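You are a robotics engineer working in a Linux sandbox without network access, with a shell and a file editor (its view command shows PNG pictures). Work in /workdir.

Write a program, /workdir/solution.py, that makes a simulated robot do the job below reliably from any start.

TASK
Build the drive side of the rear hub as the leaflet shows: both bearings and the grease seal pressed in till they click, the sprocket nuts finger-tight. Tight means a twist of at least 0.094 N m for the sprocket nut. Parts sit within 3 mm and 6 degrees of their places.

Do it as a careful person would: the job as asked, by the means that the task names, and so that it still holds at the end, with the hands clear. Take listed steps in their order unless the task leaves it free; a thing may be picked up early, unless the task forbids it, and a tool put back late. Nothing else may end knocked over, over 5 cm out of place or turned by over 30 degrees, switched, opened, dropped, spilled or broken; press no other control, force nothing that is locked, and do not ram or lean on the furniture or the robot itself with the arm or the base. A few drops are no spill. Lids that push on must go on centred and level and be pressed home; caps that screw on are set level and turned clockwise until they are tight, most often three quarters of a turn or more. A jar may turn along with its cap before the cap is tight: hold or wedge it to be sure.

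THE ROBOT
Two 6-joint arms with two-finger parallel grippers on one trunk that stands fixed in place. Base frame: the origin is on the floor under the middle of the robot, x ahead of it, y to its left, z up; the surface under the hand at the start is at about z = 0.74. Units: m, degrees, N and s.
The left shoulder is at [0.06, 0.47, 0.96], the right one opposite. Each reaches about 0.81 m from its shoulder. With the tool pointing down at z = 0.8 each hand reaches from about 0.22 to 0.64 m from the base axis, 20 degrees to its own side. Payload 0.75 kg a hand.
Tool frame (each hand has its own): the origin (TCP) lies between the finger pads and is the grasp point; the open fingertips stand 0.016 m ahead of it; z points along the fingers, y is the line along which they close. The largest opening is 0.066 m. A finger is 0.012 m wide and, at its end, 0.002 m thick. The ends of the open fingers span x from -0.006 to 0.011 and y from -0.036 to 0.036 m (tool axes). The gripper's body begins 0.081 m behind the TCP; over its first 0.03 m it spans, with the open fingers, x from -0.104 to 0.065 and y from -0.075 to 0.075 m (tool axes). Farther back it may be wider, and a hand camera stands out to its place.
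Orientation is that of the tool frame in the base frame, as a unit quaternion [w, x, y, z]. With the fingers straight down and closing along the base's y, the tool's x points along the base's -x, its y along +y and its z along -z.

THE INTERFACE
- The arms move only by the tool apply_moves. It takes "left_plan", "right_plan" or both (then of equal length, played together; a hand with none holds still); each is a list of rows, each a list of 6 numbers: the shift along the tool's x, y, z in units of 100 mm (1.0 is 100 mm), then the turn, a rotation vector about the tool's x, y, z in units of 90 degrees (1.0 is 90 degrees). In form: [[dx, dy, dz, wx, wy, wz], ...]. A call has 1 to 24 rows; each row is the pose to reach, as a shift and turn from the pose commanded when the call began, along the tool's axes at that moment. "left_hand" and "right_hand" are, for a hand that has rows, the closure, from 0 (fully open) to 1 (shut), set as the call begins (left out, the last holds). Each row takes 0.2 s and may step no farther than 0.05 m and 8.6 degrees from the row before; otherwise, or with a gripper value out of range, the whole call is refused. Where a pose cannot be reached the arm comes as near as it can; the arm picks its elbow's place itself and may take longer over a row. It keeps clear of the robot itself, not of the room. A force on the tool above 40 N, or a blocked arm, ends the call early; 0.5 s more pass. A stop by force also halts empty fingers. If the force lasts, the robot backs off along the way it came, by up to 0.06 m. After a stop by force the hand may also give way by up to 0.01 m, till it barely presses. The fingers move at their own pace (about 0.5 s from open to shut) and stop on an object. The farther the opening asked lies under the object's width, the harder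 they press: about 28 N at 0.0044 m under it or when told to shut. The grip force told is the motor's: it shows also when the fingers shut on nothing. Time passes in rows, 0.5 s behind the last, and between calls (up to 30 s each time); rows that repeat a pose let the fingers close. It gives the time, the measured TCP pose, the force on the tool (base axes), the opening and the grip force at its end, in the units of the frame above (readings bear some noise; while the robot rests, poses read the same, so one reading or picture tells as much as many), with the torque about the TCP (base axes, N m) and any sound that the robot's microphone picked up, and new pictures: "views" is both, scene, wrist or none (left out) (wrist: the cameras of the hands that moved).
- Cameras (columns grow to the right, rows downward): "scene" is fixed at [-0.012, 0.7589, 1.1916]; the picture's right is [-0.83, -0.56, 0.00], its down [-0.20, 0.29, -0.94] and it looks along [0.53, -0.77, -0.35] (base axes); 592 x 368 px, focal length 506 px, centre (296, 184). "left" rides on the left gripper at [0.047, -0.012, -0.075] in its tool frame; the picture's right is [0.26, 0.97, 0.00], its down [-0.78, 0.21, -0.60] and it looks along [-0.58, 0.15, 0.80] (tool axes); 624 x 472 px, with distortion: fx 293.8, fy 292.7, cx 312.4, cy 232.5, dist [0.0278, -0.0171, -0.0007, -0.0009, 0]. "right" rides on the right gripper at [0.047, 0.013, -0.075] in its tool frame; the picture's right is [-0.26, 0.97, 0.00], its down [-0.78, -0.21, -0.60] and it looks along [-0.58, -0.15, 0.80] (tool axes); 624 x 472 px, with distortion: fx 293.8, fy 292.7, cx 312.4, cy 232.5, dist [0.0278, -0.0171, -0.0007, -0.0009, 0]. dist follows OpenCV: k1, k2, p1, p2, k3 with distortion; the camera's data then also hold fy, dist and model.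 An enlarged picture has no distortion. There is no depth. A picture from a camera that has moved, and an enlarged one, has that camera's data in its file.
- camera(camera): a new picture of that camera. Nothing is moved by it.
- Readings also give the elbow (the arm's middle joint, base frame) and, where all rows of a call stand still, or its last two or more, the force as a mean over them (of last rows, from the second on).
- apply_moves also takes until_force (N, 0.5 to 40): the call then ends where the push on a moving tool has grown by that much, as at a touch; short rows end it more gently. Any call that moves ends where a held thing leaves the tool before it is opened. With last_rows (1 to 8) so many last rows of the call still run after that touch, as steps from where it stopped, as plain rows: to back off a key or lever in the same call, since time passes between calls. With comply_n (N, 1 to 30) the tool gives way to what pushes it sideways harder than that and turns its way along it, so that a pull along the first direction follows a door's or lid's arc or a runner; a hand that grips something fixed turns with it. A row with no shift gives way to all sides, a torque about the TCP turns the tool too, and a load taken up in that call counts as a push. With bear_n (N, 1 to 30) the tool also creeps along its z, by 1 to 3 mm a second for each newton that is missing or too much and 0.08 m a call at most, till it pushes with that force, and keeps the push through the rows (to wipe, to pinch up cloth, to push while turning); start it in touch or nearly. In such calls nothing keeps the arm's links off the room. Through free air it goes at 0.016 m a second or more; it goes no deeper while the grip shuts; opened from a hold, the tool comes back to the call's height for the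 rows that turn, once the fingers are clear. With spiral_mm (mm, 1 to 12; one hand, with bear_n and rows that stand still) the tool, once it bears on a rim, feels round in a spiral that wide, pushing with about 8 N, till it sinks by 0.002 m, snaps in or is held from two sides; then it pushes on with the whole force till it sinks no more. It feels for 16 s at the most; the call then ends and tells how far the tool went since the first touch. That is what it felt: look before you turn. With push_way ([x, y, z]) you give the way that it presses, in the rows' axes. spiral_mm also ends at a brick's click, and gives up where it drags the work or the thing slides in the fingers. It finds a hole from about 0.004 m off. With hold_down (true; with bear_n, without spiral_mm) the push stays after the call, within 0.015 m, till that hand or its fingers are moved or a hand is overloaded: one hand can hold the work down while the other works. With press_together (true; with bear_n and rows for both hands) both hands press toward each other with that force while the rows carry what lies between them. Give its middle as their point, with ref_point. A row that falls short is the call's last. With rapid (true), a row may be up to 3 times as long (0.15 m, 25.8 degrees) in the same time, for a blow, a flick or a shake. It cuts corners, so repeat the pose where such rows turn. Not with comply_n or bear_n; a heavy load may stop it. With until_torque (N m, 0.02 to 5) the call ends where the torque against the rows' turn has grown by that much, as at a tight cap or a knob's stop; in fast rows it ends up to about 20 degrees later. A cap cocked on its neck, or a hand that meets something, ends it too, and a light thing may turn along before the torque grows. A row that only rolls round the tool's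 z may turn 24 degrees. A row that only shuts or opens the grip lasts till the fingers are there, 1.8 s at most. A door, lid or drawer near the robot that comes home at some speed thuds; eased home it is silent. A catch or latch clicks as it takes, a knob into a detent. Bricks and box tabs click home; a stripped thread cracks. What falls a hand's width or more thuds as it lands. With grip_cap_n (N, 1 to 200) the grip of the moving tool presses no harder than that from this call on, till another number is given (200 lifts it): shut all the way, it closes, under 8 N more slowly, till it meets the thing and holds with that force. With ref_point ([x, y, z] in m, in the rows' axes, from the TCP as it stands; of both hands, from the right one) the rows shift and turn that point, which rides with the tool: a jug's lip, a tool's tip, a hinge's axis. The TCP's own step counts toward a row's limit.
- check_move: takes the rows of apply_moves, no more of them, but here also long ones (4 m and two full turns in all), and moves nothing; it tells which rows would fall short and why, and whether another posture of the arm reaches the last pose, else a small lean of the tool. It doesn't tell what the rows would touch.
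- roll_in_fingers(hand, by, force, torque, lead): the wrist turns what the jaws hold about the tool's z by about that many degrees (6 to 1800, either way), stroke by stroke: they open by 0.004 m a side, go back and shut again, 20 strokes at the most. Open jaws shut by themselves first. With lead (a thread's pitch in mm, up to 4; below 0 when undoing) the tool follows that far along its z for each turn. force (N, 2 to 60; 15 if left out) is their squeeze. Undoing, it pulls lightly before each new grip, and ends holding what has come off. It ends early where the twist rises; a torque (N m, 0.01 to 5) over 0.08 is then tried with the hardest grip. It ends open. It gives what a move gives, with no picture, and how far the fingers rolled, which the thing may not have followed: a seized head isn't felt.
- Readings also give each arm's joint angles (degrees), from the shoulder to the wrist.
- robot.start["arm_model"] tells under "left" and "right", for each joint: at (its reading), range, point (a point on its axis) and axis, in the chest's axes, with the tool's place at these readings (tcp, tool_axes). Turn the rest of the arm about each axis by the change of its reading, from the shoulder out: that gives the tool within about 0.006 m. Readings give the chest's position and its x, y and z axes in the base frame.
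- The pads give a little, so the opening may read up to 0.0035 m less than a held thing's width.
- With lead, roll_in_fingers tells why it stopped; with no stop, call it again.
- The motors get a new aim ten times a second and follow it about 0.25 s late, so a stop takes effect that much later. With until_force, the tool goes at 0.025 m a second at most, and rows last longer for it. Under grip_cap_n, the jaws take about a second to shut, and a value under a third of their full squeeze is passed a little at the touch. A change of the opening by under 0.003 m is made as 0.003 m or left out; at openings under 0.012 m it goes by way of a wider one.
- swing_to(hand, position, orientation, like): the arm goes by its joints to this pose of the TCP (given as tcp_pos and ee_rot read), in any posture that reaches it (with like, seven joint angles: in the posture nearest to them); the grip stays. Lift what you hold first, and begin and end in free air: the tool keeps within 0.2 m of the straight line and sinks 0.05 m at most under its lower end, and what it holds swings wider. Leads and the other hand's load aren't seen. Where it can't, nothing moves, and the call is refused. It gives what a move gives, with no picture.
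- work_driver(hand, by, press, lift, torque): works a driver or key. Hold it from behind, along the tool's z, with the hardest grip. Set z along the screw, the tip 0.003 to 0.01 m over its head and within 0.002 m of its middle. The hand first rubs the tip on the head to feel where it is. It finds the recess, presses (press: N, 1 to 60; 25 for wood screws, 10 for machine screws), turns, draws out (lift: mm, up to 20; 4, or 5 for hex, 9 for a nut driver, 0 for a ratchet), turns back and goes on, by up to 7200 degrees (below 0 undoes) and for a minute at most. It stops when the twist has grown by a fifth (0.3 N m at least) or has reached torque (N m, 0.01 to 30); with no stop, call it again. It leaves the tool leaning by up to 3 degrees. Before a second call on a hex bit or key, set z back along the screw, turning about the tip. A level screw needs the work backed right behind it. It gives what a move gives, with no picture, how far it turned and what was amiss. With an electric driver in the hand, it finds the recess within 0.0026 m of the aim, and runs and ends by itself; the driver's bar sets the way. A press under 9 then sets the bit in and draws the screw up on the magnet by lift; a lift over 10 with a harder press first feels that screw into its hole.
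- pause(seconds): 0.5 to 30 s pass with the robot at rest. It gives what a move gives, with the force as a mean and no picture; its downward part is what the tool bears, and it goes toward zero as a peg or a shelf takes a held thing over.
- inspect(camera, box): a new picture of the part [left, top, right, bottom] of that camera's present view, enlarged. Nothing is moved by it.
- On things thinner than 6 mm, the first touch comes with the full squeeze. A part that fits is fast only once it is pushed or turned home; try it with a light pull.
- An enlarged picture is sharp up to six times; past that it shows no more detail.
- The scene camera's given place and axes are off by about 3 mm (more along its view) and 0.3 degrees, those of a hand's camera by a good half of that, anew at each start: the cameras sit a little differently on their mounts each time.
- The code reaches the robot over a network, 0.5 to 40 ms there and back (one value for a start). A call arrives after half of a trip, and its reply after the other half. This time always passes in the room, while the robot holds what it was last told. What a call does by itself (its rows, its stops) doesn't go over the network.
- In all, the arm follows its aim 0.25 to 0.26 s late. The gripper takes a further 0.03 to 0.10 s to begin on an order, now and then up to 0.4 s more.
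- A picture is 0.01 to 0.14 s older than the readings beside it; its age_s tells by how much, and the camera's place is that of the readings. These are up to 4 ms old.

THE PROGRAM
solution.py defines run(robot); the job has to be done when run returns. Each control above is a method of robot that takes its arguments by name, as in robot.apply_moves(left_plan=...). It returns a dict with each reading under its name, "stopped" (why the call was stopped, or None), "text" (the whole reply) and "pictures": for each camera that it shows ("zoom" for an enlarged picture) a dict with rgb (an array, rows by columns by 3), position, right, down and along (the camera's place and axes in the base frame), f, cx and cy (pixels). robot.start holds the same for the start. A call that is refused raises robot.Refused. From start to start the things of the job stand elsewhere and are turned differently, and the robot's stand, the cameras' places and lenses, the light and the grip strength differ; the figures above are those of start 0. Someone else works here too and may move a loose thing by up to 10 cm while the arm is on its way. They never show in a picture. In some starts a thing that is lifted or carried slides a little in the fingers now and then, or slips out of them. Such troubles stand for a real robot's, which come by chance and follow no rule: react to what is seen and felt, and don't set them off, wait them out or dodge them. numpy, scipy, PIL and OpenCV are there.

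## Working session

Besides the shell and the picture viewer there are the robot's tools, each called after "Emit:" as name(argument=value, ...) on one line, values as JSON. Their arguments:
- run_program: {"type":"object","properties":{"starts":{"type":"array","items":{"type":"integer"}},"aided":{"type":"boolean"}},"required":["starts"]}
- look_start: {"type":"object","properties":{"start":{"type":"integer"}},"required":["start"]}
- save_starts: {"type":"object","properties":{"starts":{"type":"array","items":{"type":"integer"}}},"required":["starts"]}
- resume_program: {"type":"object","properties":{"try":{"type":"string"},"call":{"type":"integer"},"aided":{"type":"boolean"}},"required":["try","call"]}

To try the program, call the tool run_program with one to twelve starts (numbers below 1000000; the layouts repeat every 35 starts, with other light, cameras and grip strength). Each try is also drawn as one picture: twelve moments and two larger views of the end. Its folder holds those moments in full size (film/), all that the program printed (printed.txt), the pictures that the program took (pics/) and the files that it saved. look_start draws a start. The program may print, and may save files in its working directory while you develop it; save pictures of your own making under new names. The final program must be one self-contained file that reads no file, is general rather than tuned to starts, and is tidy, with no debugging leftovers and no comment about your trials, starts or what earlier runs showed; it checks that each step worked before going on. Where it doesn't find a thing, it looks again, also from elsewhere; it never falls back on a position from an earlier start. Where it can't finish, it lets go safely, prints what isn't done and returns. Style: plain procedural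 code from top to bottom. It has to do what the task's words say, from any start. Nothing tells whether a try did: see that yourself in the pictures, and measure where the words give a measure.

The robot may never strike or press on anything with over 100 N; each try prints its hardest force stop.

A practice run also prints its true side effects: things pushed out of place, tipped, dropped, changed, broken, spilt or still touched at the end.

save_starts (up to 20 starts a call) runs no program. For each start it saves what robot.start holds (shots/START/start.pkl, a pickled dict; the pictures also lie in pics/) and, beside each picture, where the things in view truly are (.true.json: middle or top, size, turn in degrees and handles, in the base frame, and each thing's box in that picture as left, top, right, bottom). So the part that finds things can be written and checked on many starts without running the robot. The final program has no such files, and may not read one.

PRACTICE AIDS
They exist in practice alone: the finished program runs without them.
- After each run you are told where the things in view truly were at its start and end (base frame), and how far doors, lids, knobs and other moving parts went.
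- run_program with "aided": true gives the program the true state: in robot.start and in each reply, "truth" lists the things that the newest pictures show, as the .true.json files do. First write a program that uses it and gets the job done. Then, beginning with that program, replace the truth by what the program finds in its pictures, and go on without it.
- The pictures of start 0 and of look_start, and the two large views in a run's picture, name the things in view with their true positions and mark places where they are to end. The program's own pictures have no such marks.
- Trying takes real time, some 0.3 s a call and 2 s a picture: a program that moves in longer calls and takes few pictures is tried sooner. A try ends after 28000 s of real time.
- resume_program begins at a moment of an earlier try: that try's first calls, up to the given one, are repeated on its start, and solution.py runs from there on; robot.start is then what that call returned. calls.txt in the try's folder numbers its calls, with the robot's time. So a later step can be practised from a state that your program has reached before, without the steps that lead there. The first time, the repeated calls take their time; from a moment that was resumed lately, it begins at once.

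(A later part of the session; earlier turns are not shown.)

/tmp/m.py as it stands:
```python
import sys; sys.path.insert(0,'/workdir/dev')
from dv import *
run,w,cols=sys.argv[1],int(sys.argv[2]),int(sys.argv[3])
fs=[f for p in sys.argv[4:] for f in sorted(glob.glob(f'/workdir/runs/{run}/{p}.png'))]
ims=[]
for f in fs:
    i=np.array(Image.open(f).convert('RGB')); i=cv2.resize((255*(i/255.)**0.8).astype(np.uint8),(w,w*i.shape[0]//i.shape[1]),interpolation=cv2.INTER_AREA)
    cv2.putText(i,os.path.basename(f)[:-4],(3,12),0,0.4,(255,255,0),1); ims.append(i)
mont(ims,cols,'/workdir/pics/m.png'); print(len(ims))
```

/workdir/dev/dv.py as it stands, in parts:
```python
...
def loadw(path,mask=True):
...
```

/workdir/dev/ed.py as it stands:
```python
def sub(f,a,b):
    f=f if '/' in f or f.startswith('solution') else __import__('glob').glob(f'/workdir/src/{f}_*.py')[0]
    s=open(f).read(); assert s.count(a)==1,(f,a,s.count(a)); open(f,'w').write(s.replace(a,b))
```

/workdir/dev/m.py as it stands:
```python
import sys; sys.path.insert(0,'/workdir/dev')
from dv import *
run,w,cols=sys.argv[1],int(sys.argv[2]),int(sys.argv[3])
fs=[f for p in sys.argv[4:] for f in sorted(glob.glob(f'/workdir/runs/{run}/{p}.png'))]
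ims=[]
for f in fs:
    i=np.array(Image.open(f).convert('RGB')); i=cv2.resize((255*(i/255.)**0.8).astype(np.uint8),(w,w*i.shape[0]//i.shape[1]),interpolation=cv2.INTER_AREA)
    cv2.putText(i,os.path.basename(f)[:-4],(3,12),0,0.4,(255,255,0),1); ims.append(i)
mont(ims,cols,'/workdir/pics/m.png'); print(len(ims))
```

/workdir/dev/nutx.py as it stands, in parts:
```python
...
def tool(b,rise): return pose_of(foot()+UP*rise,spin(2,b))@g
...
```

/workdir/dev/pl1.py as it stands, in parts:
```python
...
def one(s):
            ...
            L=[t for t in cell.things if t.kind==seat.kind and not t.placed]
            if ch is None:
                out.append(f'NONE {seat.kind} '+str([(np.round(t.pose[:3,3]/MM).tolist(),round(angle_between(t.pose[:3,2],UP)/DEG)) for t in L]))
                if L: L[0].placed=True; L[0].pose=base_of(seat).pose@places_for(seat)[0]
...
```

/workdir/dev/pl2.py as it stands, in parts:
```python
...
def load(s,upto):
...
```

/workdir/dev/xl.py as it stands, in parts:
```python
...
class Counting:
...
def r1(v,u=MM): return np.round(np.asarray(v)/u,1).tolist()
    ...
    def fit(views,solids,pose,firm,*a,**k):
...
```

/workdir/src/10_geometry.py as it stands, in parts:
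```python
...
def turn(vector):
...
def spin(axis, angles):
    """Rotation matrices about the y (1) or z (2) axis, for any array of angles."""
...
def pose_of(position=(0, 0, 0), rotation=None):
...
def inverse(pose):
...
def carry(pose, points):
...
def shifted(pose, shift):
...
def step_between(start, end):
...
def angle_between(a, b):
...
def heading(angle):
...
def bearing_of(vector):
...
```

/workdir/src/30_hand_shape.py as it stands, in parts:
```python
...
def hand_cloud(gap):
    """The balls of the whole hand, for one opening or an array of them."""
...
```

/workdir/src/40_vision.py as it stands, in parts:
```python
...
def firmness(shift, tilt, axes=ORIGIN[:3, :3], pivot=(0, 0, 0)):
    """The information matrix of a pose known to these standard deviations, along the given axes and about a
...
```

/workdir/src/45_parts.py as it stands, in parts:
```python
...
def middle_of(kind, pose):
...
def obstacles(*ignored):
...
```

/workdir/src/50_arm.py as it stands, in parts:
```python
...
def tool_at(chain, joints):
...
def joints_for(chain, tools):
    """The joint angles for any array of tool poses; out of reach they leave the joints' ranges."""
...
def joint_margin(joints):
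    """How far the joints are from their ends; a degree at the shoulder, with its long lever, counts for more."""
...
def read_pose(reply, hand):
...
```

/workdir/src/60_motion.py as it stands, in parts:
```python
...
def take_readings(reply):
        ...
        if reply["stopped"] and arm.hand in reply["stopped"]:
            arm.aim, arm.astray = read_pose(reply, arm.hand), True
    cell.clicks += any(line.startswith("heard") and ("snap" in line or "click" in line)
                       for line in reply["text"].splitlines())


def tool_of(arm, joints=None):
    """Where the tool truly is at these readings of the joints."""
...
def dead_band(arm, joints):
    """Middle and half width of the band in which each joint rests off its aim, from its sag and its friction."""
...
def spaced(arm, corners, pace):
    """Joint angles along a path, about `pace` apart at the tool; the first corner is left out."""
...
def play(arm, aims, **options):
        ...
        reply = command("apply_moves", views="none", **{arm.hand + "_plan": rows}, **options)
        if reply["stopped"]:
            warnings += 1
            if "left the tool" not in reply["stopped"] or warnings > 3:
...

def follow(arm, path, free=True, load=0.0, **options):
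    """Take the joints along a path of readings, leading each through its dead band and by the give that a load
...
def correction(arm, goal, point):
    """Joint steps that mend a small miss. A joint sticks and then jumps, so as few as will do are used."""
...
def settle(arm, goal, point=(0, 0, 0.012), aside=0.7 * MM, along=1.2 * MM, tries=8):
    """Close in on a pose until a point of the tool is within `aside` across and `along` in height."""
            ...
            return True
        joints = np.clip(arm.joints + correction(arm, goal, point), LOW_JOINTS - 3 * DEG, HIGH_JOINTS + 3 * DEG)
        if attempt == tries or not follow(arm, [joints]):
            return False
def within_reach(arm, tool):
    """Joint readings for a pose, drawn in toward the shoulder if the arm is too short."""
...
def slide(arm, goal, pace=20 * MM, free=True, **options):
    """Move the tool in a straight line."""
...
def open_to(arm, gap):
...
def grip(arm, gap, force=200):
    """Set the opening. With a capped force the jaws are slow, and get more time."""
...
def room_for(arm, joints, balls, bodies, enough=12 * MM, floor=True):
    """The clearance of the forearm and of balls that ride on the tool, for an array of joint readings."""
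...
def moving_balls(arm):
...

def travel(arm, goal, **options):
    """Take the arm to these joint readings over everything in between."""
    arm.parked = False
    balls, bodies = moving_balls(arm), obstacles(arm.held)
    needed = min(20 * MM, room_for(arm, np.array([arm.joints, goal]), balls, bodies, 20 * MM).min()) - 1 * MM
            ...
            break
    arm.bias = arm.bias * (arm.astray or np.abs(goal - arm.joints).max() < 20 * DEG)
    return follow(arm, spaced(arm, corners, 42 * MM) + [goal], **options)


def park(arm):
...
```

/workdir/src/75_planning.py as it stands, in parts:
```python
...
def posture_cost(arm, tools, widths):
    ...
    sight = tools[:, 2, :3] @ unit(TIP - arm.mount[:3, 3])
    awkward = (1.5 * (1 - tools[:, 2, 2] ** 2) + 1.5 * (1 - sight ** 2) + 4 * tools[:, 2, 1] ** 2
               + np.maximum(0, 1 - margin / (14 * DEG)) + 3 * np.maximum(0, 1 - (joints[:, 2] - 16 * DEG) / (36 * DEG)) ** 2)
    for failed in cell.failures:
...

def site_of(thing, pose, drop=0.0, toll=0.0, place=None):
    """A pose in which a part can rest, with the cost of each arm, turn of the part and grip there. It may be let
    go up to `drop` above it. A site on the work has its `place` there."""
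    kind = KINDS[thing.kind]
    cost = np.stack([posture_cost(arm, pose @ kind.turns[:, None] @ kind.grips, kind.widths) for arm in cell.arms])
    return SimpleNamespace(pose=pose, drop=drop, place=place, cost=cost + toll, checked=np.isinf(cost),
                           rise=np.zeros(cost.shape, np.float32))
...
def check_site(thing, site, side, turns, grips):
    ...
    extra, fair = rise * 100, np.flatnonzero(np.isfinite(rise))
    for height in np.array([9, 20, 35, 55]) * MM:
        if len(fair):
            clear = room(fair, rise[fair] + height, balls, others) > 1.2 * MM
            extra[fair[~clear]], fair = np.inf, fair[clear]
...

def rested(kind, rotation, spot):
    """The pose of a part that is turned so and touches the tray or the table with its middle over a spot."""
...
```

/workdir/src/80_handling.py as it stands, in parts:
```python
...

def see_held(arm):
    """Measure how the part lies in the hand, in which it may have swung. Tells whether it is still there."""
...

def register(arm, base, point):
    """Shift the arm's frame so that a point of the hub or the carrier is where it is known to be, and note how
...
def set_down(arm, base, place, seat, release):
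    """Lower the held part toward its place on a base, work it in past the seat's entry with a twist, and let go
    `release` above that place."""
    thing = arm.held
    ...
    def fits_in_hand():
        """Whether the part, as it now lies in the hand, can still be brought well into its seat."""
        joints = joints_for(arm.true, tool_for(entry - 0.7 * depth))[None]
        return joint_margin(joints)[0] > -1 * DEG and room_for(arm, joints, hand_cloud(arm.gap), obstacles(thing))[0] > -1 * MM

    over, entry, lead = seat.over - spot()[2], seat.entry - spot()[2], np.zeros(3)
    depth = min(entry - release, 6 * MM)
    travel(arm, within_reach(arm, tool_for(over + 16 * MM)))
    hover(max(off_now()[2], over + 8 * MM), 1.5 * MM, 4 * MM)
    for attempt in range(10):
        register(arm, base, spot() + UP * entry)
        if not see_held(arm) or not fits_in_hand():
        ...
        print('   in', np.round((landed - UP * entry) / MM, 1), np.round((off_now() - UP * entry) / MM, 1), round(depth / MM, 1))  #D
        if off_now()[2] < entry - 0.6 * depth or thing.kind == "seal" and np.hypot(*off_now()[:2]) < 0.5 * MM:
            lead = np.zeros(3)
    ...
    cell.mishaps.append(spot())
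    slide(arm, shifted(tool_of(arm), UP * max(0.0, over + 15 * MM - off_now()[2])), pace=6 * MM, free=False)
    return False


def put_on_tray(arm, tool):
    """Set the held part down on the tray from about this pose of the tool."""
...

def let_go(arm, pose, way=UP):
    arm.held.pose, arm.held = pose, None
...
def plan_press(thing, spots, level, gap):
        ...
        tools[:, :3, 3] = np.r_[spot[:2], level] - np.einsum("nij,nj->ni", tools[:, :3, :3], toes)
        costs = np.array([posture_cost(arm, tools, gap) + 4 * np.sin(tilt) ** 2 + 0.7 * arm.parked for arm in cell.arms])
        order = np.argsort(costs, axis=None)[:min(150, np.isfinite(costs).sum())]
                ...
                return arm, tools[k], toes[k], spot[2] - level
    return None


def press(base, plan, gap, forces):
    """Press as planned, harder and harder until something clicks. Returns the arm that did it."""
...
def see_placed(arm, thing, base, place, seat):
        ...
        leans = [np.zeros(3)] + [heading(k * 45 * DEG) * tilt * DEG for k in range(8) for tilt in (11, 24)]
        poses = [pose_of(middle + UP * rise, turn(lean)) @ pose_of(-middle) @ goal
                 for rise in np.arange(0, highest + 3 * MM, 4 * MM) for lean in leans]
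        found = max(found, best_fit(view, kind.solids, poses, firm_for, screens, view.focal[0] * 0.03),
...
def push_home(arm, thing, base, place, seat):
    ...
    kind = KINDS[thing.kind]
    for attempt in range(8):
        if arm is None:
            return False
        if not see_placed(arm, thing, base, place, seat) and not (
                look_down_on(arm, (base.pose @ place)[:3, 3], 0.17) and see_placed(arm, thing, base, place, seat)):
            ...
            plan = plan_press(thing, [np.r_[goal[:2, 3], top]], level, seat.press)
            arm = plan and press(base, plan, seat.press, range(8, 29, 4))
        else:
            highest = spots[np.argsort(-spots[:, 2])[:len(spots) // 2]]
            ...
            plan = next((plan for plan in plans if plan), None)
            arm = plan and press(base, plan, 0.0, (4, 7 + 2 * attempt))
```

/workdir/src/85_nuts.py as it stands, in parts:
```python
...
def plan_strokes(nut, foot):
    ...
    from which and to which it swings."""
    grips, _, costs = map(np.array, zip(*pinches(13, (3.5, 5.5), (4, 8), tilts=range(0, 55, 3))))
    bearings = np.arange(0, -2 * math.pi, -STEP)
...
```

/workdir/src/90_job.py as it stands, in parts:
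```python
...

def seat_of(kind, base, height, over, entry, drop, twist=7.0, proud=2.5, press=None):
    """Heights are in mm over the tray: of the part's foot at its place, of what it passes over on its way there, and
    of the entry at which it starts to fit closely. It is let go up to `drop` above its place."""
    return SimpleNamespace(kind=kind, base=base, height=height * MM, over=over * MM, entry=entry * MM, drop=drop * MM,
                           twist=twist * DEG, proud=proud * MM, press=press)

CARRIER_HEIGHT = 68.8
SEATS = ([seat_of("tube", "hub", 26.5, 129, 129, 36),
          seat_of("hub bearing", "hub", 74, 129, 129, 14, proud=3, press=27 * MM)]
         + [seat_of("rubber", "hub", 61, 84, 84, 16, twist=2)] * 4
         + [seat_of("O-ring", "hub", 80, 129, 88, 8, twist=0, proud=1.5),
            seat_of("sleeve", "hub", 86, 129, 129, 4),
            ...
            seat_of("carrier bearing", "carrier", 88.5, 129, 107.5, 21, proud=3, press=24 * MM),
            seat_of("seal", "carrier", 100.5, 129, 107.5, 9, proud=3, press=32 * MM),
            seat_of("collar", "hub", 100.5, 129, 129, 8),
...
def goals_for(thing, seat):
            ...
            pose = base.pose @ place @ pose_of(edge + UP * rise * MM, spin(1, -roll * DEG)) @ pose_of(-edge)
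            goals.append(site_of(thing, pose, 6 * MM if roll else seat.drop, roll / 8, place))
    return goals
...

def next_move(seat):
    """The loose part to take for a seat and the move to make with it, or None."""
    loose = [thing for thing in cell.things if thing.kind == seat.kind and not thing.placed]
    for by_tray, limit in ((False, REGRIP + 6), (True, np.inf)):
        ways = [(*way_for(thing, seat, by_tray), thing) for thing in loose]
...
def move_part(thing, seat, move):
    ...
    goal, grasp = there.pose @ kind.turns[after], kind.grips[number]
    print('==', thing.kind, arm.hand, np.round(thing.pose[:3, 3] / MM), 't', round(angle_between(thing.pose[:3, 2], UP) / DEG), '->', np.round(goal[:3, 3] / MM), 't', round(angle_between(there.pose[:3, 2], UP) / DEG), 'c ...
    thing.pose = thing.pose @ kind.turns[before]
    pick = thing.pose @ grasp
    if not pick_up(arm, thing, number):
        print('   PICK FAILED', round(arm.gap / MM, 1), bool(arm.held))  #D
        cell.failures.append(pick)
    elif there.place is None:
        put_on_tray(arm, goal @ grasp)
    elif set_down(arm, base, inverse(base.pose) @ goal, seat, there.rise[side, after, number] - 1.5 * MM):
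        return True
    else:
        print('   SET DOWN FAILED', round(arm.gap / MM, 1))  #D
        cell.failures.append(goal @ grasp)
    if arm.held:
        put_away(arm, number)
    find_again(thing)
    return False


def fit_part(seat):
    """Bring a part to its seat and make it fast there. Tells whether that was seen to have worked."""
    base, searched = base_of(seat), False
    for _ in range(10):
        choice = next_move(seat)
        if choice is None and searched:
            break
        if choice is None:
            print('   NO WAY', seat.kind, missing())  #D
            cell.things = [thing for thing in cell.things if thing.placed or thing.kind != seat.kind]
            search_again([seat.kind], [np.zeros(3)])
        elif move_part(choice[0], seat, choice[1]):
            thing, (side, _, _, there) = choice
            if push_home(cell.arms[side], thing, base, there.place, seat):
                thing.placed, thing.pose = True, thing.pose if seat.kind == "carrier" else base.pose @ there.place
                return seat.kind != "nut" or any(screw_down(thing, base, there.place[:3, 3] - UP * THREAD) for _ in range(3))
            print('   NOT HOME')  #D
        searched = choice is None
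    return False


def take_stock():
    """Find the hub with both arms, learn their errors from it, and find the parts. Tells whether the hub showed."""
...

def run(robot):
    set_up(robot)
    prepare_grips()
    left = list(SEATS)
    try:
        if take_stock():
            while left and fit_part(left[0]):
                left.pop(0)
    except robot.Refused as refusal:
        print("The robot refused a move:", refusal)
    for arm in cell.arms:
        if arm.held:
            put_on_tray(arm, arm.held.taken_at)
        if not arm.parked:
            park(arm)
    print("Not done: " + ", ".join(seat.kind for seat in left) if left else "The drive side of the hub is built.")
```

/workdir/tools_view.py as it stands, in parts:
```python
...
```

View /workdir/pics/m.png

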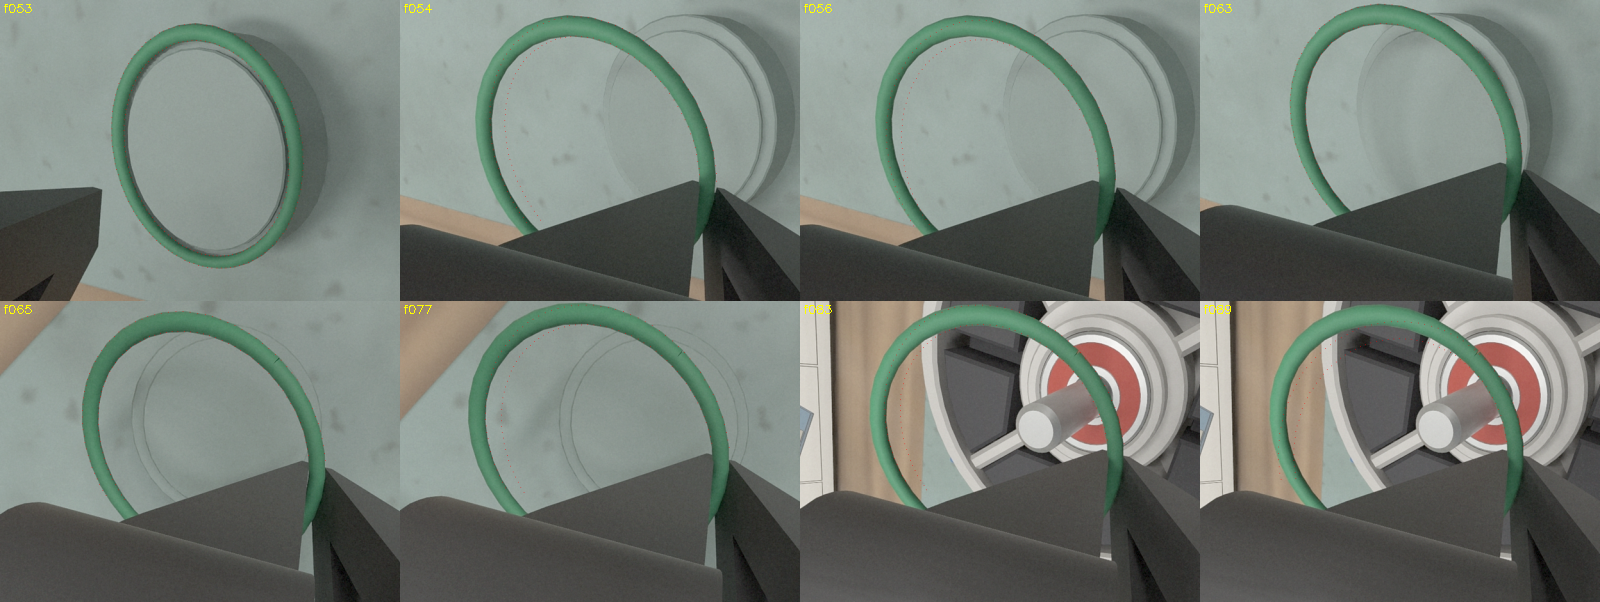

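```bash
cd /workdir/dev; export OMP_NUM_THREADS=1; cat > t2.py <<'E'
from seq import *
K=KINDS['O-ring']; pinch=TIP-UP*4*MM
for run in ('058_start1','058_start2','058_start9'):
    L=[l.split() for l in open(f'../runs/{run}/fits.txt')]; out=[]
    for a,b in zip(L,L[1:]):
        if b[1]=='see_held' and b[2]=='O-ring' and a[1]=='see_resting':
            v=loadw(f'../runs/{run}/v{b[0][1:]}'); res=[]
            for ax in ([0,0,0],[5,0,0],[-5,0,0],[11,0,0],[-11,0,0],[0,10,0],[0,-10,0]):
                pose=v.tool@pose_of(pinch,turn(np.array(ax)*DEG))@pose_of(-pinch)@inverse(v.tool)@v.guess
                firm=firmness(np.array([2,.7,2])*MM,np.array([6,5,2])*DEG,v.tool[:3,:3],carry(v.tool,pinch)-pose[:3,3])
                f=fit(v,K.solids,pose,firm,search=v.focal[0]*.035,reaches=(12,7,4,3)); res.append(f)
            f=max(res,key=lambda f:f.share); G=inverse(v.tool)@v.guess; F=inverse(v.tool)@f.pose; q=carry(inverse(G),pinch)
            print(run[-6:],b[0],b[4],[round(f.share,2) for f in res],'turn',r1(step_between(G,F)[3:],DEG),'at pinch',r1(carry(F,q)-pinch))
E
python3 t2.py
```

```text
start1 f054 0.58 [0.64, 0.98, 0.62, 0.99, 0.4, 0.66, 0.62] turn [9.6, 1.7, -0.9] at pinch [-1.9, 1.0, -0.8]
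start1 f065 0.97 [0.97, 0.97, 0.97, 0.59, 0.57, 0.67, 0.98] turn [2.5, 0.4, -0.9] at pinch [-0.3, 0.5, -1.7]
start1 f070 0.97 [0.98, 0.98, 0.69, 0.63, 0.56, 0.66, 0.99] turn [1.0, -1.3, -0.3] at pinch [1.1, 0.5, -1.5]
start1 f075 0.47 [0.52, 0.74, 0.42, 0.93, 0.33, 0.45, 0.56] turn [8.4, -1.0, 0.6] at pinch [1.3, 0.5, -1.7]
start1 f094 0.45 [0.43, 0.49, 0.33, 0.7, 0.36, 0.41, 0.42] turn [14.8, -1.0, 0.3] at pinch [0.6, -0.2, -0.9]
start1 f109 0.98 [0.99, 0.65, 0.99, 0.39, 0.64, 0.66, 0.49] turn [-2.4, 0.7, -0.1] at pinch [0.3, -0.4, -2.5]
start1 f114 0.72 [0.98, 0.44, 0.98, 0.4, 0.98, 0.6, 0.59] turn [-5.7, -0.1, -0.2] at pinch [0.6, -0.2, -2.0]
start1 f119 0.98 [0.98, 0.98, 0.98, 0.41, 0.66, 0.68, 0.46] turn [-3.0, 0.1, -0.0] at pinch [-0.1, -0.4, -2.7]
start2 f093 0.53 [0.66, 0.99, 0.6, 0.64, 0.15, 0.65, 0.51] turn [8.6, 2.2, -1.1] at pinch [-2.5, 0.6, 0.9]
start2 f108 0.39 [0.42, 0.42, 0.38, 0.59, 0.32, 0.36, 0.37] turn [15.6, 2.2, 0.5] at pinch [2.6, 1.0, 1.8]
start2 f123 0.16 [0.25, 0.38, 0.2, 0.52, 0.14, 0.33, 0.31] turn [15.0, 1.0, -0.6] at pinch [-1.9, 1.5, -0.4]
start2 f138 0.35 [0.34, 0.42, 0.25, 0.6, 0.24, 0.36, 0.33] turn [15.0, 2.9, -0.4] at pinch [0.4, 1.1, 0.7]
start2 f153 0.54 [0.56, 0.4, 1.0, 0.42, 1.0, 0.62, 0.46] turn [-4.2, -0.4, -0.6] at pinch [1.4, -0.5, -1.6]
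start2 f166 0.39 [0.39, 0.33, 0.35, 0.49, 0.98, 0.39, 0.37] turn [-17.2, 0.5, -0.1] at pinch [0.5, -0.1, -0.8]
start2 f181 0.58 [0.53, 0.99, 0.44, 0.99, 0.34, 0.53, 0.98] turn [6.8, -3.6, 0.9] at pinch [1.2, 0.1, -0.4]
start2 f188 0.40 [0.41, 0.59, 0.35, 0.96, 0.31, 0.42, 0.56] turn [14.8, -0.2, 0.6] at pinch [1.2, -0.3, 1.5]
start2 f203 0.98 [0.99, 0.99, 0.9, 0.55, 0.39, 0.6, 0.98] turn [2.6, -0.6, 0.1] at pinch [0.2, 0.2, 0.1]
start2 f214 0.98 [0.99, 0.99, 0.55, 0.99, 0.38, 0.58, 0.99] turn [4.6, -0.3, -0.6] at pinch [0.8, 0.2, -0.2]
start9 f056 0.97 [0.98, 0.98, 0.98, 0.66, 0.61, 0.68, 0.76] turn [-2.0, 2.7, 0.6] at pinch [-1.7, -0.8, -1.7]
start9 f062 0.27 [0.24, 0.27, 0.35, 0.3, 0.47, 0.24, 0.32] turn [-15.5, -3.4, 0.7] at pinch [0.8, 1.8, 2.1]
start9 f077 1.00 [0.99, 0.99, 1.0, 1.0, 0.99, 0.99, 0.57] turn [0.5, 1.3, 1.3] at pinch [1.1, 0.4, 0.3]
```

```bash
cd /workdir/dev; export OMP_NUM_THREADS=1; cat > e1.py <<'E'
from ed import sub
import re
# ---- motion
sub('60','''            arm.aim, arm.astray = read_pose(reply, arm.hand), True
''','''            arm.aim, arm.astray = read_pose(reply, arm.hand), True
        elif arm.hand + " hand out of reach" in reply["text"]:
            arm.aim, arm.astray = tool_at(arm.told, arm.joints - dead_band(arm, arm.joints)[0]), True
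''')
sub('60','''        if reply["stopped"]:
            warnings += 1''','''        if "out of reach" in reply["text"]:
            return False
        if reply["stopped"]:
            warnings += 1''')
sub('60','''        joints = np.clip(arm.joints + correction(arm, goal, point), LOW_JOINTS - 3 * DEG, HIGH_JOINTS + 3 * DEG)
''','''        step = correction(arm, goal, point)
        step /= max(1.0, np.abs(step).max() / (6 * DEG))
        joints = np.clip(arm.joints + step, LOW_JOINTS - 3 * DEG, HIGH_JOINTS + np.array([3, 0, 3, 3, 3, 3]) * DEG)
''')
sub('60','''def travel(arm, goal, **options):
    """Take the arm to these joint readings over everything in between."""
    arm.parked = False
''','''def route(arm, goal):
    """The corners of a path to these joint readings that leads over everything in between."""
''')
sub('60','''            break
    arm.bias = arm.bias * (arm.astray or np.abs(goal - arm.joints).max() < 20 * DEG)
    return follow(arm, spaced(arm, corners, 42 * MM) + [goal], **options)
''','''            break
    return corners


def travel(arm, goal, **options):
    """Take the arm to these joint readings; after a stop it rises and goes on slowly. Tells whether it got there."""
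    arm.parked = False
    arm.bias = arm.bias * (arm.astray or np.abs(goal - arm.joints).max() < 20 * DEG)
    for pace in (42 * MM, 15 * MM):
        if follow(arm, spaced(arm, route(arm, goal), pace) + [goal], **options):
            return True
        slide(arm, shifted(tool_of(arm), UP * 25 * MM), pace=8 * MM)
    return False
''')
# ---- planning
sub('75','''    awkward = (1.5 * (1 - tools[:, 2, 2] ** 2) + 1.5 * (1 - sight ** 2) + 4 * tools[:, 2, 1] ** 2
''','''    awkward = (1.5 * (1 - tools[:, 2, 2] ** 2) + 5 * np.maximum(0, 0.68 + tools[:, 2, 2]) + 4 * tools[:, 2, 1] ** 2
               + 1.5 * (1 - sight ** 2) + 6 * np.maximum(0, 0.5 + sight)
''')
sub('75','''def site_of(thing, pose, drop=0.0, toll=0.0, place=None):
    """A pose in which a part can rest, with the cost of each arm, turn of the part and grip there. It may be let
    go up to `drop` above it. A site on the work has its `place` there."""''','''def site_of(thing, pose, drop=0.0, toll=0.0, place=None, climb=55 * MM):
    """A pose in which a part can rest, with the cost of each arm, turn of the part and grip there. It is come to from
    `climb` above, and may be let go up to `drop` above it. A site on the work has its `place` there."""''')
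sub('75','''drop=drop, place=place, cost''','''drop=drop, place=place, climb=climb, cost''')
sub('75','''    for height in np.array([9, 20, 35, 55]) * MM:
        if len(fair):
            clear = room(fair, rise[fair] + height, balls, others) > 1.2 * MM''','''    for height in (9 * MM, 20 * MM, 35 * MM, 55 * MM, site.climb):
        if len(fair):
            clear = room(fair, np.maximum(height, rise[fair] + min(height, 35 * MM)), balls, others) > 1.2 * MM''')
sub('75','''def rested(kind''','''def easiest_of(thing, tools, gaps, tolls, most):
    """The arm and the number of the least awkward of some tool poses that the hand can come down to, or None."""
    costs = np.array([posture_cost(arm, tools, gaps) + tolls + 0.7 * arm.parked for arm in cell.arms])
    order = np.argsort(costs, axis=None)[:min(most, np.isfinite(costs).sum())]
    for side, k in np.array(np.unravel_index(order, costs.shape)).T:
        arm, balls = cell.arms[side], hand_cloud(np.broadcast_to(gaps, len(tools))[k])
        path = joints_for(arm.true, np.array([shifted(tools[k], UP * rise * MM) for rise in (0.5, 12, 25, 45)]))
        if joint_margin(path).min() > 0 and room_for(arm, path, balls, obstacles(thing), 3 * MM).min() > 0.8 * MM:
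            return arm, k
    return None


def rested(kind''')
sub('90','''            goals.append(site_of(thing, pose, 6 * MM if roll else seat.drop, roll / 8, place))''',
'''            climb = seat.over + 20 * MM - pose[2, 3]
            goals.append(site_of(thing, pose, 6 * MM if roll else seat.drop, roll / 8, place, climb))''')
sub('90','(False, REGRIP + 6)','(False, REGRIP + 4)')
# ---- handling
s=open('../src/80_handling.py').read()
a=s.index('def see_held'); b=s.index('def register')
s=s[:a]+'''def holds(arm):
    return arm.gap > max(arm.width - 9 * MM, 1.5 * MM)


def see_held(arm):
    """Measure how the part lies in the hand, in which it may have swung. Tells whether it is still there. The O-ring
    rolls between the pads instead, and as easily back, so its roll is left out."""
    if not holds(arm):
        return False
    name, kind = arm.held.kind, KINDS[arm.held.kind]
    view = look(arm, middle_of(name, tool_of(arm) @ arm.grasp), kind.reach + (11 if name == "O-ring" else 5) * MM)
    pinch, best, squash = TIP - UP * 4 * MM, None, np.eye(4)
    axis, doubts, enough = ([0.6, 0, 0], [6, 5, 2], 0.88) if name == "O-ring" else ([0, 1, 0], [1.5, 5, 1.5], 0.72)
    if name == "seal":
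        squash[:3, :3] -= (arm.width - arm.gap) / (2 * kind.radius) * np.outer(arm.grasp[1, :3], arm.grasp[1, :3])

    def swung(grasp, angle):
        return pose_of(pinch, turn(angle * np.array(axis))) @ pose_of(-pinch) @ grasp

    for swing in np.array([0, 10, -10, 22, -22, 36, -36]) * DEG:
        pose = view.tool @ swung(arm.grasp, swing)
        firm = firmness(np.array([2, 0.5, 2]) * MM, np.array(doubts) * DEG, view.tool[:3, :3],
                        carry(view.tool, pinch) - pose[:3, 3])
        found = fit(view, kind.solids, pose @ squash, firm, search=view.focal[0] * 0.035, reaches=(12, 7, 4, 3))
        best = found if best is None or found.share > best.share + 0.03 else best
        if best.share > enough:
            break
    if best.share > 0.55:
        grasp = inverse(view.tool) @ best.pose @ np.linalg.inv(squash)
        arm.grasp = swung(grasp, step_between(grasp, arm.grasp)[3] / axis[0]) if axis[0] else grasp
    return best.share > 0.55


def pick_up(arm, thing, grasp, width, aside=0.0):
    """Take a part and lift it. The hand may come down so far aside that one finger sweeps the part to its middle."""
    offset, opening = pose_of((0, aside, 0)), width + SLACK + 2 * abs(aside)
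    take_turn(arm)
    goal = hover_over(arm, thing.pose @ grasp @ offset, hand_cloud(WIDEST), np.array([35, 50, 70, 90, 120]) * MM)
    if not (travel(arm, goal, **open_to(arm, WIDEST)) and see_resting(arm, thing)):
        return False
    tool = thing.pose @ grasp @ offset
    grip(arm, opening)
    near = shifted(tool, way_up(tool) * 12 * MM)
    slide(arm, near)
    settle(arm, near, aside=1.2 * MM, along=4 * MM)
    slide(arm, shifted(tool, UP * 1 * MM), pace=5 * MM)
    settle(arm, tool, aside=1.2 * MM, along=0.8 * MM)
    if thing.kind == "O-ring":
        slide(arm, tool @ pose_of(UP * 4.5 * MM), pace=2 * MM, free=False)
    grip(arm, 0, {"O-ring": 9, "seal": 7}.get(thing.kind, 200))
    arm.width = width
    if not holds(arm) or arm.gap > width + 3 * MM:
        grip(arm, opening)
        slide(arm, shifted(tool, way_up(tool) * 40 * MM))
        return False
    arm.held, arm.grasp = thing, inverse(tool_of(arm)) @ thing.pose
    arm.grasp[1, 3], thing.taken_at, cell.mishaps, cell.clicks = inverse(grasp)[1, 3], tool, [], 0
    if way_out(thing).any():
        slide(arm, shifted(tool_of(arm), way_out(thing) + UP * 0.5 * MM), pace=4 * MM, free=False)
    slide(arm, shifted(tool_of(arm), UP * 30 * MM), pace=8 * MM)
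    return see_held(arm)


'''+s[b:]
a=s.index('def put_on_tray'); b=s.index('def let_go')
s=s[:a]+'''def on_ground(arm, tool):
    """A pose of the tool, lowered until the held part or the hand touches what is under it."""
    balls = moving_balls(arm)
    points = carry(tool, balls[:, :3])
    return shifted(tool, -UP * (points[:, 2] - balls[:, 3] - ground_under(points)).min())


def put_on_tray(arm, tool):
    """Set the held part down on the tray from about this pose of the tool."""
    if travel(arm, within_reach(arm, shifted(on_ground(arm, tool), UP * 25 * MM))) and holds(arm):
        see_held(arm)
        tool = on_ground(arm, tool)
        slide(arm, shifted(tool, UP * 8 * MM), pace=6 * MM)
        settle(arm, shifted(tool, UP * 6 * MM), aside=2 * MM, along=2 * MM)
        slide(arm, shifted(tool, -UP * 2 * MM), pace=2 * MM, free=False)
        follow(arm, [arm.joints], free=False)
    let_go(arm, tool_of(arm) @ arm.grasp, way_up(tool))


def put_away(arm):
    """Set the held part down on a free spot, tilted as it is now or as it was taken."""
    thing = arm.held
    if not holds(arm):
        cell.mishaps.append(carry(tool_of(arm), TIP))
        return let_go(arm, thing.taken_at @ arm.grasp)
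    spots, yaws = free_spots(thing, 8), spin(2, np.arange(0, 360, 20) * DEG)
    for held in (tool_of(arm), thing.taken_at):
        held = shifted(held, -middle_of(thing.kind, held @ arm.grasp))
        tools = np.array([shifted(on_ground(arm, pose_of(spot, yaw) @ held), UP * 6 * MM) for spot in spots for yaw in yaws])
        cost = posture_cost(arm, tools, arm.width)
        goal = first_clear(arm, joints_for(arm.true, tools)[cost < 9], cost[cost < 9], 4 * MM)
        if goal is not None:
            return put_on_tray(arm, tool_of(arm, goal))
    return put_on_tray(arm, thing.taken_at)


def plan_fetch(thing):
    """A rough grip, as pick_up takes it, on a part that none of its proper grips reaches; or None."""
    points, grips = carry(thing.pose, KINDS[thing.kind].skin), []
    frame = inverse(thing.pose) @ pose_of(np.r_[middle_of(thing.kind, thing.pose)[:2], points[:, 2].min()])
    for across in range(0, 360, 6):
        rough = pinches(np.ptp(points @ heading(across * DEG)) / MM, (2, 6), (3,), across=across,
                        tilts=range(0, 55, 4), frame=frame)
        grips += [(grasp, width, aside, cost + 50 * abs(aside)) for grasp, width, cost in rough
                  for aside in np.array([0, -10, 10, -20, 20]) * MM if width + SLACK + 2 * abs(aside) <= WIDEST]
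    if not grips:
        return None
    grasps, widths, asides, tolls = map(np.array, zip(*grips))
    tools = thing.pose @ grasps
    tools[:, :3, 3] += tools[:, :3, 1] * asides[:, None]
    choice = easiest_of(thing, tools, widths + SLACK + 2 * np.abs(asides), tolls, 4000)
    return choice and (choice[0], thing) + grips[choice[1]][:3]


'''+s[b:]
a=s.index('        costs = np.array([posture_cost(arm, tools, gap) + 4'); b=s.index('    return None\n\n\ndef press')
s=s[:a]+'''        choice = easiest_of(thing, tools, gap, 4 * np.sin(tilt) ** 2, 150)
        if choice:
            return choice[0], tools[choice[1]], toes[choice[1]], spot[2] - level
'''+s[b:]
open('../src/80_handling.py','w').write(s)
sub('80','''        """Whether the part, as it now lies in the hand, can still be brought well into its seat."""
        joints = joints_for(arm.true, tool_for(entry - 0.7 * depth))[None]
        return joint_margin(joints)[0] > -1 * DEG and room_for(arm, joints, hand_cloud(arm.gap), obstacles(thing))[0] > -1 * MM
''','''        """Whether the part, as it now lies in the hand, can still be brought to its seat."""
        joints = joints_for(arm.true, tool_for(entry if seat.loose else entry - 0.6 * depth))[None]
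        return joint_margin(joints)[0] > -1 * DEG and room_for(arm, joints, hand_cloud(arm.gap), obstacles(thing))[0] > -3 * MM
''')
sub('80','''    travel(arm, within_reach(arm, tool_for(over + 16 * MM)))
    hover(max(off_now()[2], over + 8 * MM), 1.5 * MM, 4 * MM)
    for attempt in range(10):
''','''    if not travel(arm, within_reach(arm, tool_for(over + 16 * MM))):
        return False
    hover(max(off_now()[2], over + 8 * MM), 1.5 * MM, 4 * MM)
    for attempt in range(8):
''')
sub('80','''        if off_now()[2] < entry - 0.6 * depth or thing.kind == "seal" and np.hypot(*off_now()[:2]) < 0.5 * MM:''',
'''        if holds(arm) and (off_now()[2] < entry - 0.6 * depth or np.hypot(*off_now()[:2]) < seat.loose):''')
sub('80','''    `release` above that place."""''','''    `release` above that place. Tells whether it has left the hand there."""''')
sub('80','''    slide(arm, shifted(tool_of(arm), UP * max(0.0, over + 15 * MM - off_now()[2])), pace=6 * MM, free=False)
    return False
''','''    slide(arm, shifted(tool_of(arm), UP * max(0.0, over + 15 * MM - off_now()[2])), pace=6 * MM, free=False)
    if not holds(arm):
        let_go(arm, base.pose @ place)
    return arm.held is None
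''')
sub('80','''        poses = [pose_of(middle + UP * rise, turn(lean)) @ pose_of(-middle) @ goal
                 for rise in np.arange(0, highest + 3 * MM, 4 * MM) for lean in leans]''','''        yaws = spin(2, np.arange(0, 60 if thing.kind == "nut" else 1, 15) * DEG)
        poses = [pose_of(middle + UP * rise, turn(lean) @ yaw) @ pose_of(-middle) @ goal
                 for rise in np.arange(0, highest + 3 * MM, 4 * MM) for lean in leans for yaw in yaws]''')
sub('80','''    for attempt in range(8):
        if arm is None:
            return False
        if not see_placed''','''    for attempt in range(8):
        if not see_placed''')
sub('80','''            arm = plan and press(base, plan, seat.press, range(8, 29, 4))
''','''            gap, forces = seat.press, range(8, 29, 4)
''')
sub('80','''            arm = plan and press(base, plan, 0.0, (4, 7 + 2 * attempt))
''','''            gap, forces = 0.0, (4, 7 + 2 * attempt)
        if plan is None:
            return top < level + seat.proud + 1.5 * MM and aside < 2.5 * MM and not seat.press
        arm = press(base, plan, gap, forces)
''')
# ---- job
sub('90','''twist=7.0, proud=2.5, press=None):''','''twist=7.0, proud=2.5, press=None, loose=0.0):''')
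sub('90','''It is let go up to `drop` above its place."""''','''It is let go up to `drop` above its place, and a soft part
    already at the entry if it is centred within `loose`."""''')
sub('90','proud=proud * MM, press=press)','proud=proud * MM, press=press, loose=loose * MM)')
sub('90','129, 129, 36)','129, 129, 36, proud=6)')
sub('90','twist=0, proud=1.5)','twist=0, proud=1.5, loose=1.2)')
sub('90','press=32 * MM)','press=32 * MM, loose=0.5)')
s=open('../src/90_job.py').read()
a=s.index('def next_move'); b=s.index('def take_stock')
dbg=[l for l in s.splitlines(True) if l.startswith("    print('==',")][0]
s=s[:a]+'''def loose_parts(seat):
    return [thing for thing in cell.things if thing.kind == seat.kind and not thing.placed]


def next_move(seat):
    """The loose part to take for a seat and the move to make with it, which is None if no grip will do."""
    for by_tray, limit in ((False, REGRIP + 4), (True, np.inf)):
        ways = [(*way_for(thing, seat, by_tray), thing) for thing in loose_parts(seat)]
        moves, cost, thing = min(ways, key=lambda way: way[1])
        if cost < limit:
            return thing, moves[0]
    return thing, None


def move_part(thing, seat, move):
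    """Make a move with a part. Returns its place if it was let go at its seat."""
    kind, base = KINDS[thing.kind], base_of(seat)
    side, number, here, there = move
    arm, before, after = cell.arms[side], here.cost[side, :, number].argmin(), there.cost[side, :, number].argmin()
    goal, grasp = there.pose @ kind.turns[after], kind.grips[number]
'''+dbg+'''    thing.pose = thing.pose @ kind.turns[before]
    pick = thing.pose @ grasp
    if not pick_up(arm, thing, grasp, kind.widths[number]):
        print('   PICK FAILED', round(arm.gap / MM, 1), bool(arm.held))  #D
        cell.failures.append(pick)
    elif there.place is None:
        put_on_tray(arm, goal @ grasp)
    elif set_down(arm, base, inverse(base.pose) @ goal, seat, there.rise[side, after, number] - 1.5 * MM):
        return there.place
    else:
        print('   SET DOWN FAILED', round(arm.gap / MM, 1))  #D
        cell.failures.append(goal @ grasp)
    return None


def free_part(thing, seat):
    """Deal with a part that no proper grip reaches. Returns its place if it lies at its seat; if not, it is taken
    anyhow."""
    for place in places_for(seat):
        off = middle_of(thing.kind, thing.pose) - middle_of(thing.kind, base_of(seat).pose @ place)
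        if np.hypot(*off[:2]) < 6 * MM and look_down_on(arm_for(thing.pose[:3, 3]), thing.pose[:3, 3], 0.17):
            return place
    plan = plan_fetch(thing)
    print('== fetch', thing.kind, np.round(thing.pose[:3, 3] / MM), plan and (plan[0].hand, plan[3:]))  #D
    if plan:
        cell.failures.append(thing.pose @ plan[2] @ pose_of((0, plan[4], 0)))
        pick_up(*plan)
    return None


def fit_part(seat):
    """Bring a part to its seat and make it fast there. Tells whether that was seen to have worked."""
    base = base_of(seat)
    for _ in range(12):
        if not loose_parts(seat):
            search_again([seat.kind], [np.zeros(3)])
        if not loose_parts(seat):
            break
        thing, move = next_move(seat)
        place = move_part(thing, seat, move) if move else free_part(thing, seat)
        arm = next((arm for arm in cell.arms if not arm.parked), cell.arms[0])
        if arm.held:
            put_away(arm)
        if place is None:
            find_again(thing)
        elif push_home(arm, thing, base, place, seat):
            thing.placed, thing.pose = True, thing.pose if seat.kind == "carrier" else base.pose @ place
            return seat.kind != "nut" or any(screw_down(thing, base, place[:3, 3] - UP * THREAD) for _ in range(3))
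        else:  #D
            print('   NOT HOME')  #D
    return False


'''+s[b:]
a=s.index('def run(')
s=s[:a]+'''def run(robot):
    set_up(robot)
    prepare_grips()
    left = list(SEATS)
    try:
        if take_stock():
            while left and fit_part(left[0]):
                left.pop(0)
    except (robot.Refused, ValueError, IndexError, cv2.error) as trouble:
        print("Stopped by:", trouble)
        import traceback; traceback.print_exc(file=__import__('sys').stdout)  #D
    for arm in cell.arms:
        if arm.held:
            put_away(arm)
        if not arm.parked:
            park(arm)
    print("Not done: " + ", ".join(seat.kind for seat in left) if left else "The drive side of the hub is built.")
'''
open('../src/90_job.py','w').write(s)
sub('85','tilts=range(0, 55, 3)','tilts=range(0, 67, 3)')
E
python3 e1.py && python3 - <<'E'
s=open('/workdir/dev/pl1.py').read()
s=s.replace("if ch is None:\n                out.append(f'NONE {seat.kind} '+","if ch[1] is None:\n                t1=time.time(); p=plan_fetch(ch[0]); out.append(f'fetch {time.time()-t1:.0f}s '+str(p and (p[0].hand,r1(p[3:]),np.round(joints_for(p[0].true,ch[0].pose@p[2]@pose_of((0,p[4],0)))/DEG).tolist())))\n                out.append(f'NONE {seat.kind} '+")
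s=s.replace("c>7 or","c>6 or")
open('/workdir/dev/pl1.py','w').write(s)
E
time python3 pl1.py
```

```text
0 10s rubber t0>seat l c6.1 tilt36/39 w28 | rubber t0>tray t0 l c0.3 tilt12/12 w28 | carrier bearing t22>seat r c3.2 tilt22/42 w40
1 22s hub bearing t24>seat l c1.9 tilt12/33 w37 | sleeve t106>tray t106 l c1.4 tilt14/14 w23 | sleeve t106>seat l c5.7 tilt40/66 w17 | carrier bearing t25>seat r c4.3 tilt31/45 w40
2 15s tube t90>seat l c7.1 tilt33/57 w20 | hub bearing t19>seat l c1.6 tilt5/24 w37 | carrier t0>tray t0 r c0.5 tilt21/21 w54 | seal t1>seat r c6.3 tilt45/45 w40 out[2.1, -11.8, 0.0] | collar t89>seat l c4.6 tilt28/63 w24
3 19s tube t90>tray t90 l c1.3 tilt9/9 w20 | tube t90>seat l c6.8 tilt33/57 w20 | sleeve t36>seat l c0.8 tilt6/30 w17 | carrier bearing t16>seat r c4.8 tilt32/48 w40
4 17s rubber t0>tray t0 l c0.4 tilt12/12 w28 | sleeve t34>seat l c1.4 tilt14/48 w17 | seal t25>seat r c1.7 tilt11/33 w40 | nut t90>tray t90 l c1.4 tilt12/12 w15 | nut t90>seat l c4.0 tilt30/60 w15
5 10s hub bearing t25>seat l c4.0 tilt29/54 w37 | rubber t0>seat l c8.2 tilt36/41 w28 | rubber t25>seat l c8.7 tilt48/49 w28 | collar t30>seat l c1.5 tilt15/45 w24 | nut t180>tray t90 r c4.7 tilt39/51 w15 | nut t90>seat l c4.8 tilt36/54 w15 | strokes 15
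9 16s rubber t90>tray t38 l c5.8 tilt9/53 w19 | carrier t0>seat r c6.6 tilt57/57 w54 | collar t92>seat l c4.7 tilt28/60 w24 | nut t90>seat l c3.9 tilt30/60 w15 | fetch 2s None | NONE nut [([131.0, 11.0, -2.0], 90)]
12 9s tube t92>seat l c7.1 tilt28/60 w20 | carrier bearing t20>seat r c3.1 tilt22/42 w40 | nut t90>seat l c4.2 tilt36/54 w15
15 9s hub bearing t31>seat l c1.8 tilt4/27 w37 | rubber t32>seat l c4.4 tilt40/37 w28 | sleeve t30>seat l c0.9 tilt8/27 w17
17 13s tube t90>tray t0 l c5.6 tilt33/57 w20 | hub bearing t25>seat l c1.9 tilt11/36 w37 | rubber t0>tray t0 l c0.4 tilt12/12 w28 | carrier t0>seat r c6.1 tilt57/57 w54 | collar t90>seat l c4.4 tilt39/51 w24 | strokes 50
13 26s rubber t16>seat l c2.5 tilt21/27 w28 | sleeve t46>seat l c1.2 tilt10/36 w17 | seal t0>tray t0 r c0.4 tilt12/12 w40
19 13s rubber t0>seat l c7.4 tilt39/44 w28 | rubber t0>tray t0 l c0.5 tilt21/21 w28 | collar t90>seat r c4.3 tilt30/60 w24
18 19s rubber t0>tray t0 l c0.4 tilt9/9 w34 | seal t1>seat r c2.8 tilt31/30 w40 out[-18.4, -15.4, 0.0] | collar t90>seat l c4.9 tilt24/66 w24 | fetch 3s ('right', [13.3, -20.0], [26.0, 81.0, 31.0, 50.0, 39.0, -70.0]) | NONE nut [([144.0, -13.0, 1.0], 180)]
real	1m42.564s
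user	3m14.739s
sys	0m3.919s
```

```bash
cd /workdir/dev; export OMP_NUM_THREADS=1; cat > pl4.py <<'E'
from pl2 import *
import dv
def eo(thing,tools,gaps,tolls,most):
    for arm in cell.arms:
        c=posture_cost(arm,tools,gaps); k=np.flatnonzero(np.isfinite(c)); print(arm.hand,len(k),len(tools))
        if not len(k): continue
        J=joints_for(arm.true,tools[k]); r=np.concatenate([room_for(arm,J[i],hand_cloud(gaps[k][i]),obstacles(thing)) for i in np.array_split(np.arange(len(k)),len(k)//50+1)])
        for i in np.argsort(-r)[:8]:
            T=tools[k[i]]; B=hand_cloud(gaps[k[i]]); rr=[room_for(arm,J[i:i+1],B[j:j+1],obstacles(thing))[0] for j in range(len(B))]; j=np.argmin(rr)
            print('  room',r1(r[i]),'gap',r1(gaps[k[i]]),'az',round(bearing_of(T[:3,2])/DEG),'tilt',round(angle_between(T[:3,2],-UP)/DEG),np.round(J[i]/DEG).tolist(),'ball',r1(B[j]),r1(carry(T,B[j,:3])))
dv.easiest_of=eo
for s,upto in ((9,13),(9,8)):
    load(s,upto); t=max([t for t in cell.things if t.kind=='nut'],key=lambda t:t.pose[0,3]); dv.plan_fetch(t)
E
python3 pl4.py; ls ../runs/007_start0/*.png ../runs/007_start0/pics | head -30
```

```text
left 452 16800
  room -9.9 gap 61.5 az -54 tilt 52 [-21.0, 78.0, 40.0, -65.0, 28.0, 78.0] ball [16.0, -67.0, -86.0, 13.0] [46.6, 54.7, 49.9]
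  room -13.1 gap 63.1 az -42 tilt 36 [-25.0, 80.0, 28.0, -18.0, 38.0, 23.0] ball [16.0, -67.0, -86.0, 13.0] [52.6, 23.8, 71.1]
  room -13.9 gap 63.1 az -42 tilt 44 [-25.0, 74.0, 43.0, -34.0, 23.0, -141.0] ball [16.0, 67.0, -102.0, 13.0] [51.8, 24.5, 95.4]
  room -13.9 gap 62.3 az -48 tilt 48 [-23.0, 76.0, 43.0, -53.0, 23.0, -117.0] ball [-16.0, 67.0, -102.0, 13.0] [35.0, 53.7, 62.7]
  room -13.9 gap 61.5 az -54 tilt 52 [-21.0, 77.0, 41.0, -64.0, 28.0, 78.0] ball [16.0, -67.0, -86.0, 13.0] [46.6, 54.7, 53.9]
  room -14.0 gap 42.3 az -48 tilt 40 [-25.0, 77.0, 36.0, -31.0, 32.0, -140.0] ball [-16.0, 67.0, -86.0, 13.0] [41.0, 32.2, 63.1]
  room -14.0 gap 22.3 az -48 tilt 40 [-25.0, 76.0, 38.0, -31.0, 31.0, -140.0] ball [-16.0, 67.0, -86.0, 13.0] [33.5, 25.5, 63.1]
  room -14.0 gap 41.5 az -54 tilt 52 [-22.0, 77.0, 43.0, -67.0, 27.0, 80.0] ball [-16.0, -67.0, -86.0, 13.0] [50.1, 32.9, 75.1]
right 0 16800
left 452 16800
  room -9.9 gap 61.5 az -54 tilt 52 [-21.0, 78.0, 40.0, -65.0, 28.0, 78.0] ball [16.0, -67.0, -86.0, 13.0] [46.6, 54.7, 49.9]
  room -13.1 gap 63.1 az -42 tilt 44 [-25.0, 74.0, 43.0, -34.0, 23.0, -141.0] ball [16.0, 67.0, -86.0, 13.0] [60.1, 17.1, 83.9]
  room -13.1 gap 64.4 az -30 tilt 32 [-28.0, 81.0, 25.0, -4.0, 42.0, 0.0] ball [16.0, -67.0, -86.0, 13.0] [56.5, 3.7, 75.5]
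  room -13.1 gap 64.4 az -30 tilt 32 [-28.0, 80.0, 25.0, -4.0, 42.0, 0.0] ball [16.0, -67.0, -86.0, 13.0] [56.5, 3.7, 79.5]
  room -13.1 gap 63.1 az -42 tilt 36 [-25.0, 80.0, 28.0, -18.0, 38.0, 23.0] ball [16.0, -67.0, -86.0, 13.0] [52.6, 23.8, 71.1]
  room -13.1 gap 63.1 az -42 tilt 36 [-25.0, 79.0, 28.0, -18.0, 38.0, 23.0] ball [16.0, -67.0, -86.0, 13.0] [52.6, 23.8, 75.1]
  room -13.4 gap 23.1 az -42 tilt 44 [-27.0, 73.0, 46.0, -33.0, 20.0, -143.0] ball [-16.0, 67.0, -102.0, 13.0] [21.3, 25.0, 73.2]
  room -13.5 gap 43.9 az -36 tilt 44 [-27.0, 74.0, 45.0, -21.0, 18.0, 21.0] ball [16.0, -50.2, -102.0, 13.0] [39.2, 32.6, 72.7]
right 0 16800
../runs/007_start0/film.png
../runs/007_start0/gd0.png
../runs/007_start0/gd0z.png
../runs/007_start0/gx0.7.png
../runs/007_start0/gx0.7z.png
../runs/007_start0/gx0.png
../runs/007_start0/gx0z.png
../runs/007_start0/gx1.png
../runs/007_start0/gx1z.png
../runs/007_start0/gy0.png
../runs/007_start0/gy0z.png
../runs/007_start0/gy1.png
../runs/007_start0/gy1z.png
../runs/007_start0/own0.7.png
../runs/007_start0/own0.png
../runs/007_start0/own1.png

../runs/007_start0/pics:
000_left.json
000_left.png
000_right.json
000_right.png
000_scene.json
000_scene.png
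005_zoom.json
005_zoom.png
006_zoom.json
006_zoom.png
007_left.json
007_left.png
```

```bash
cd /workdir; python3 dev/m.py 007_start0 592 2 gx0z gx1z gy0z gy1z
```

```text
4
```

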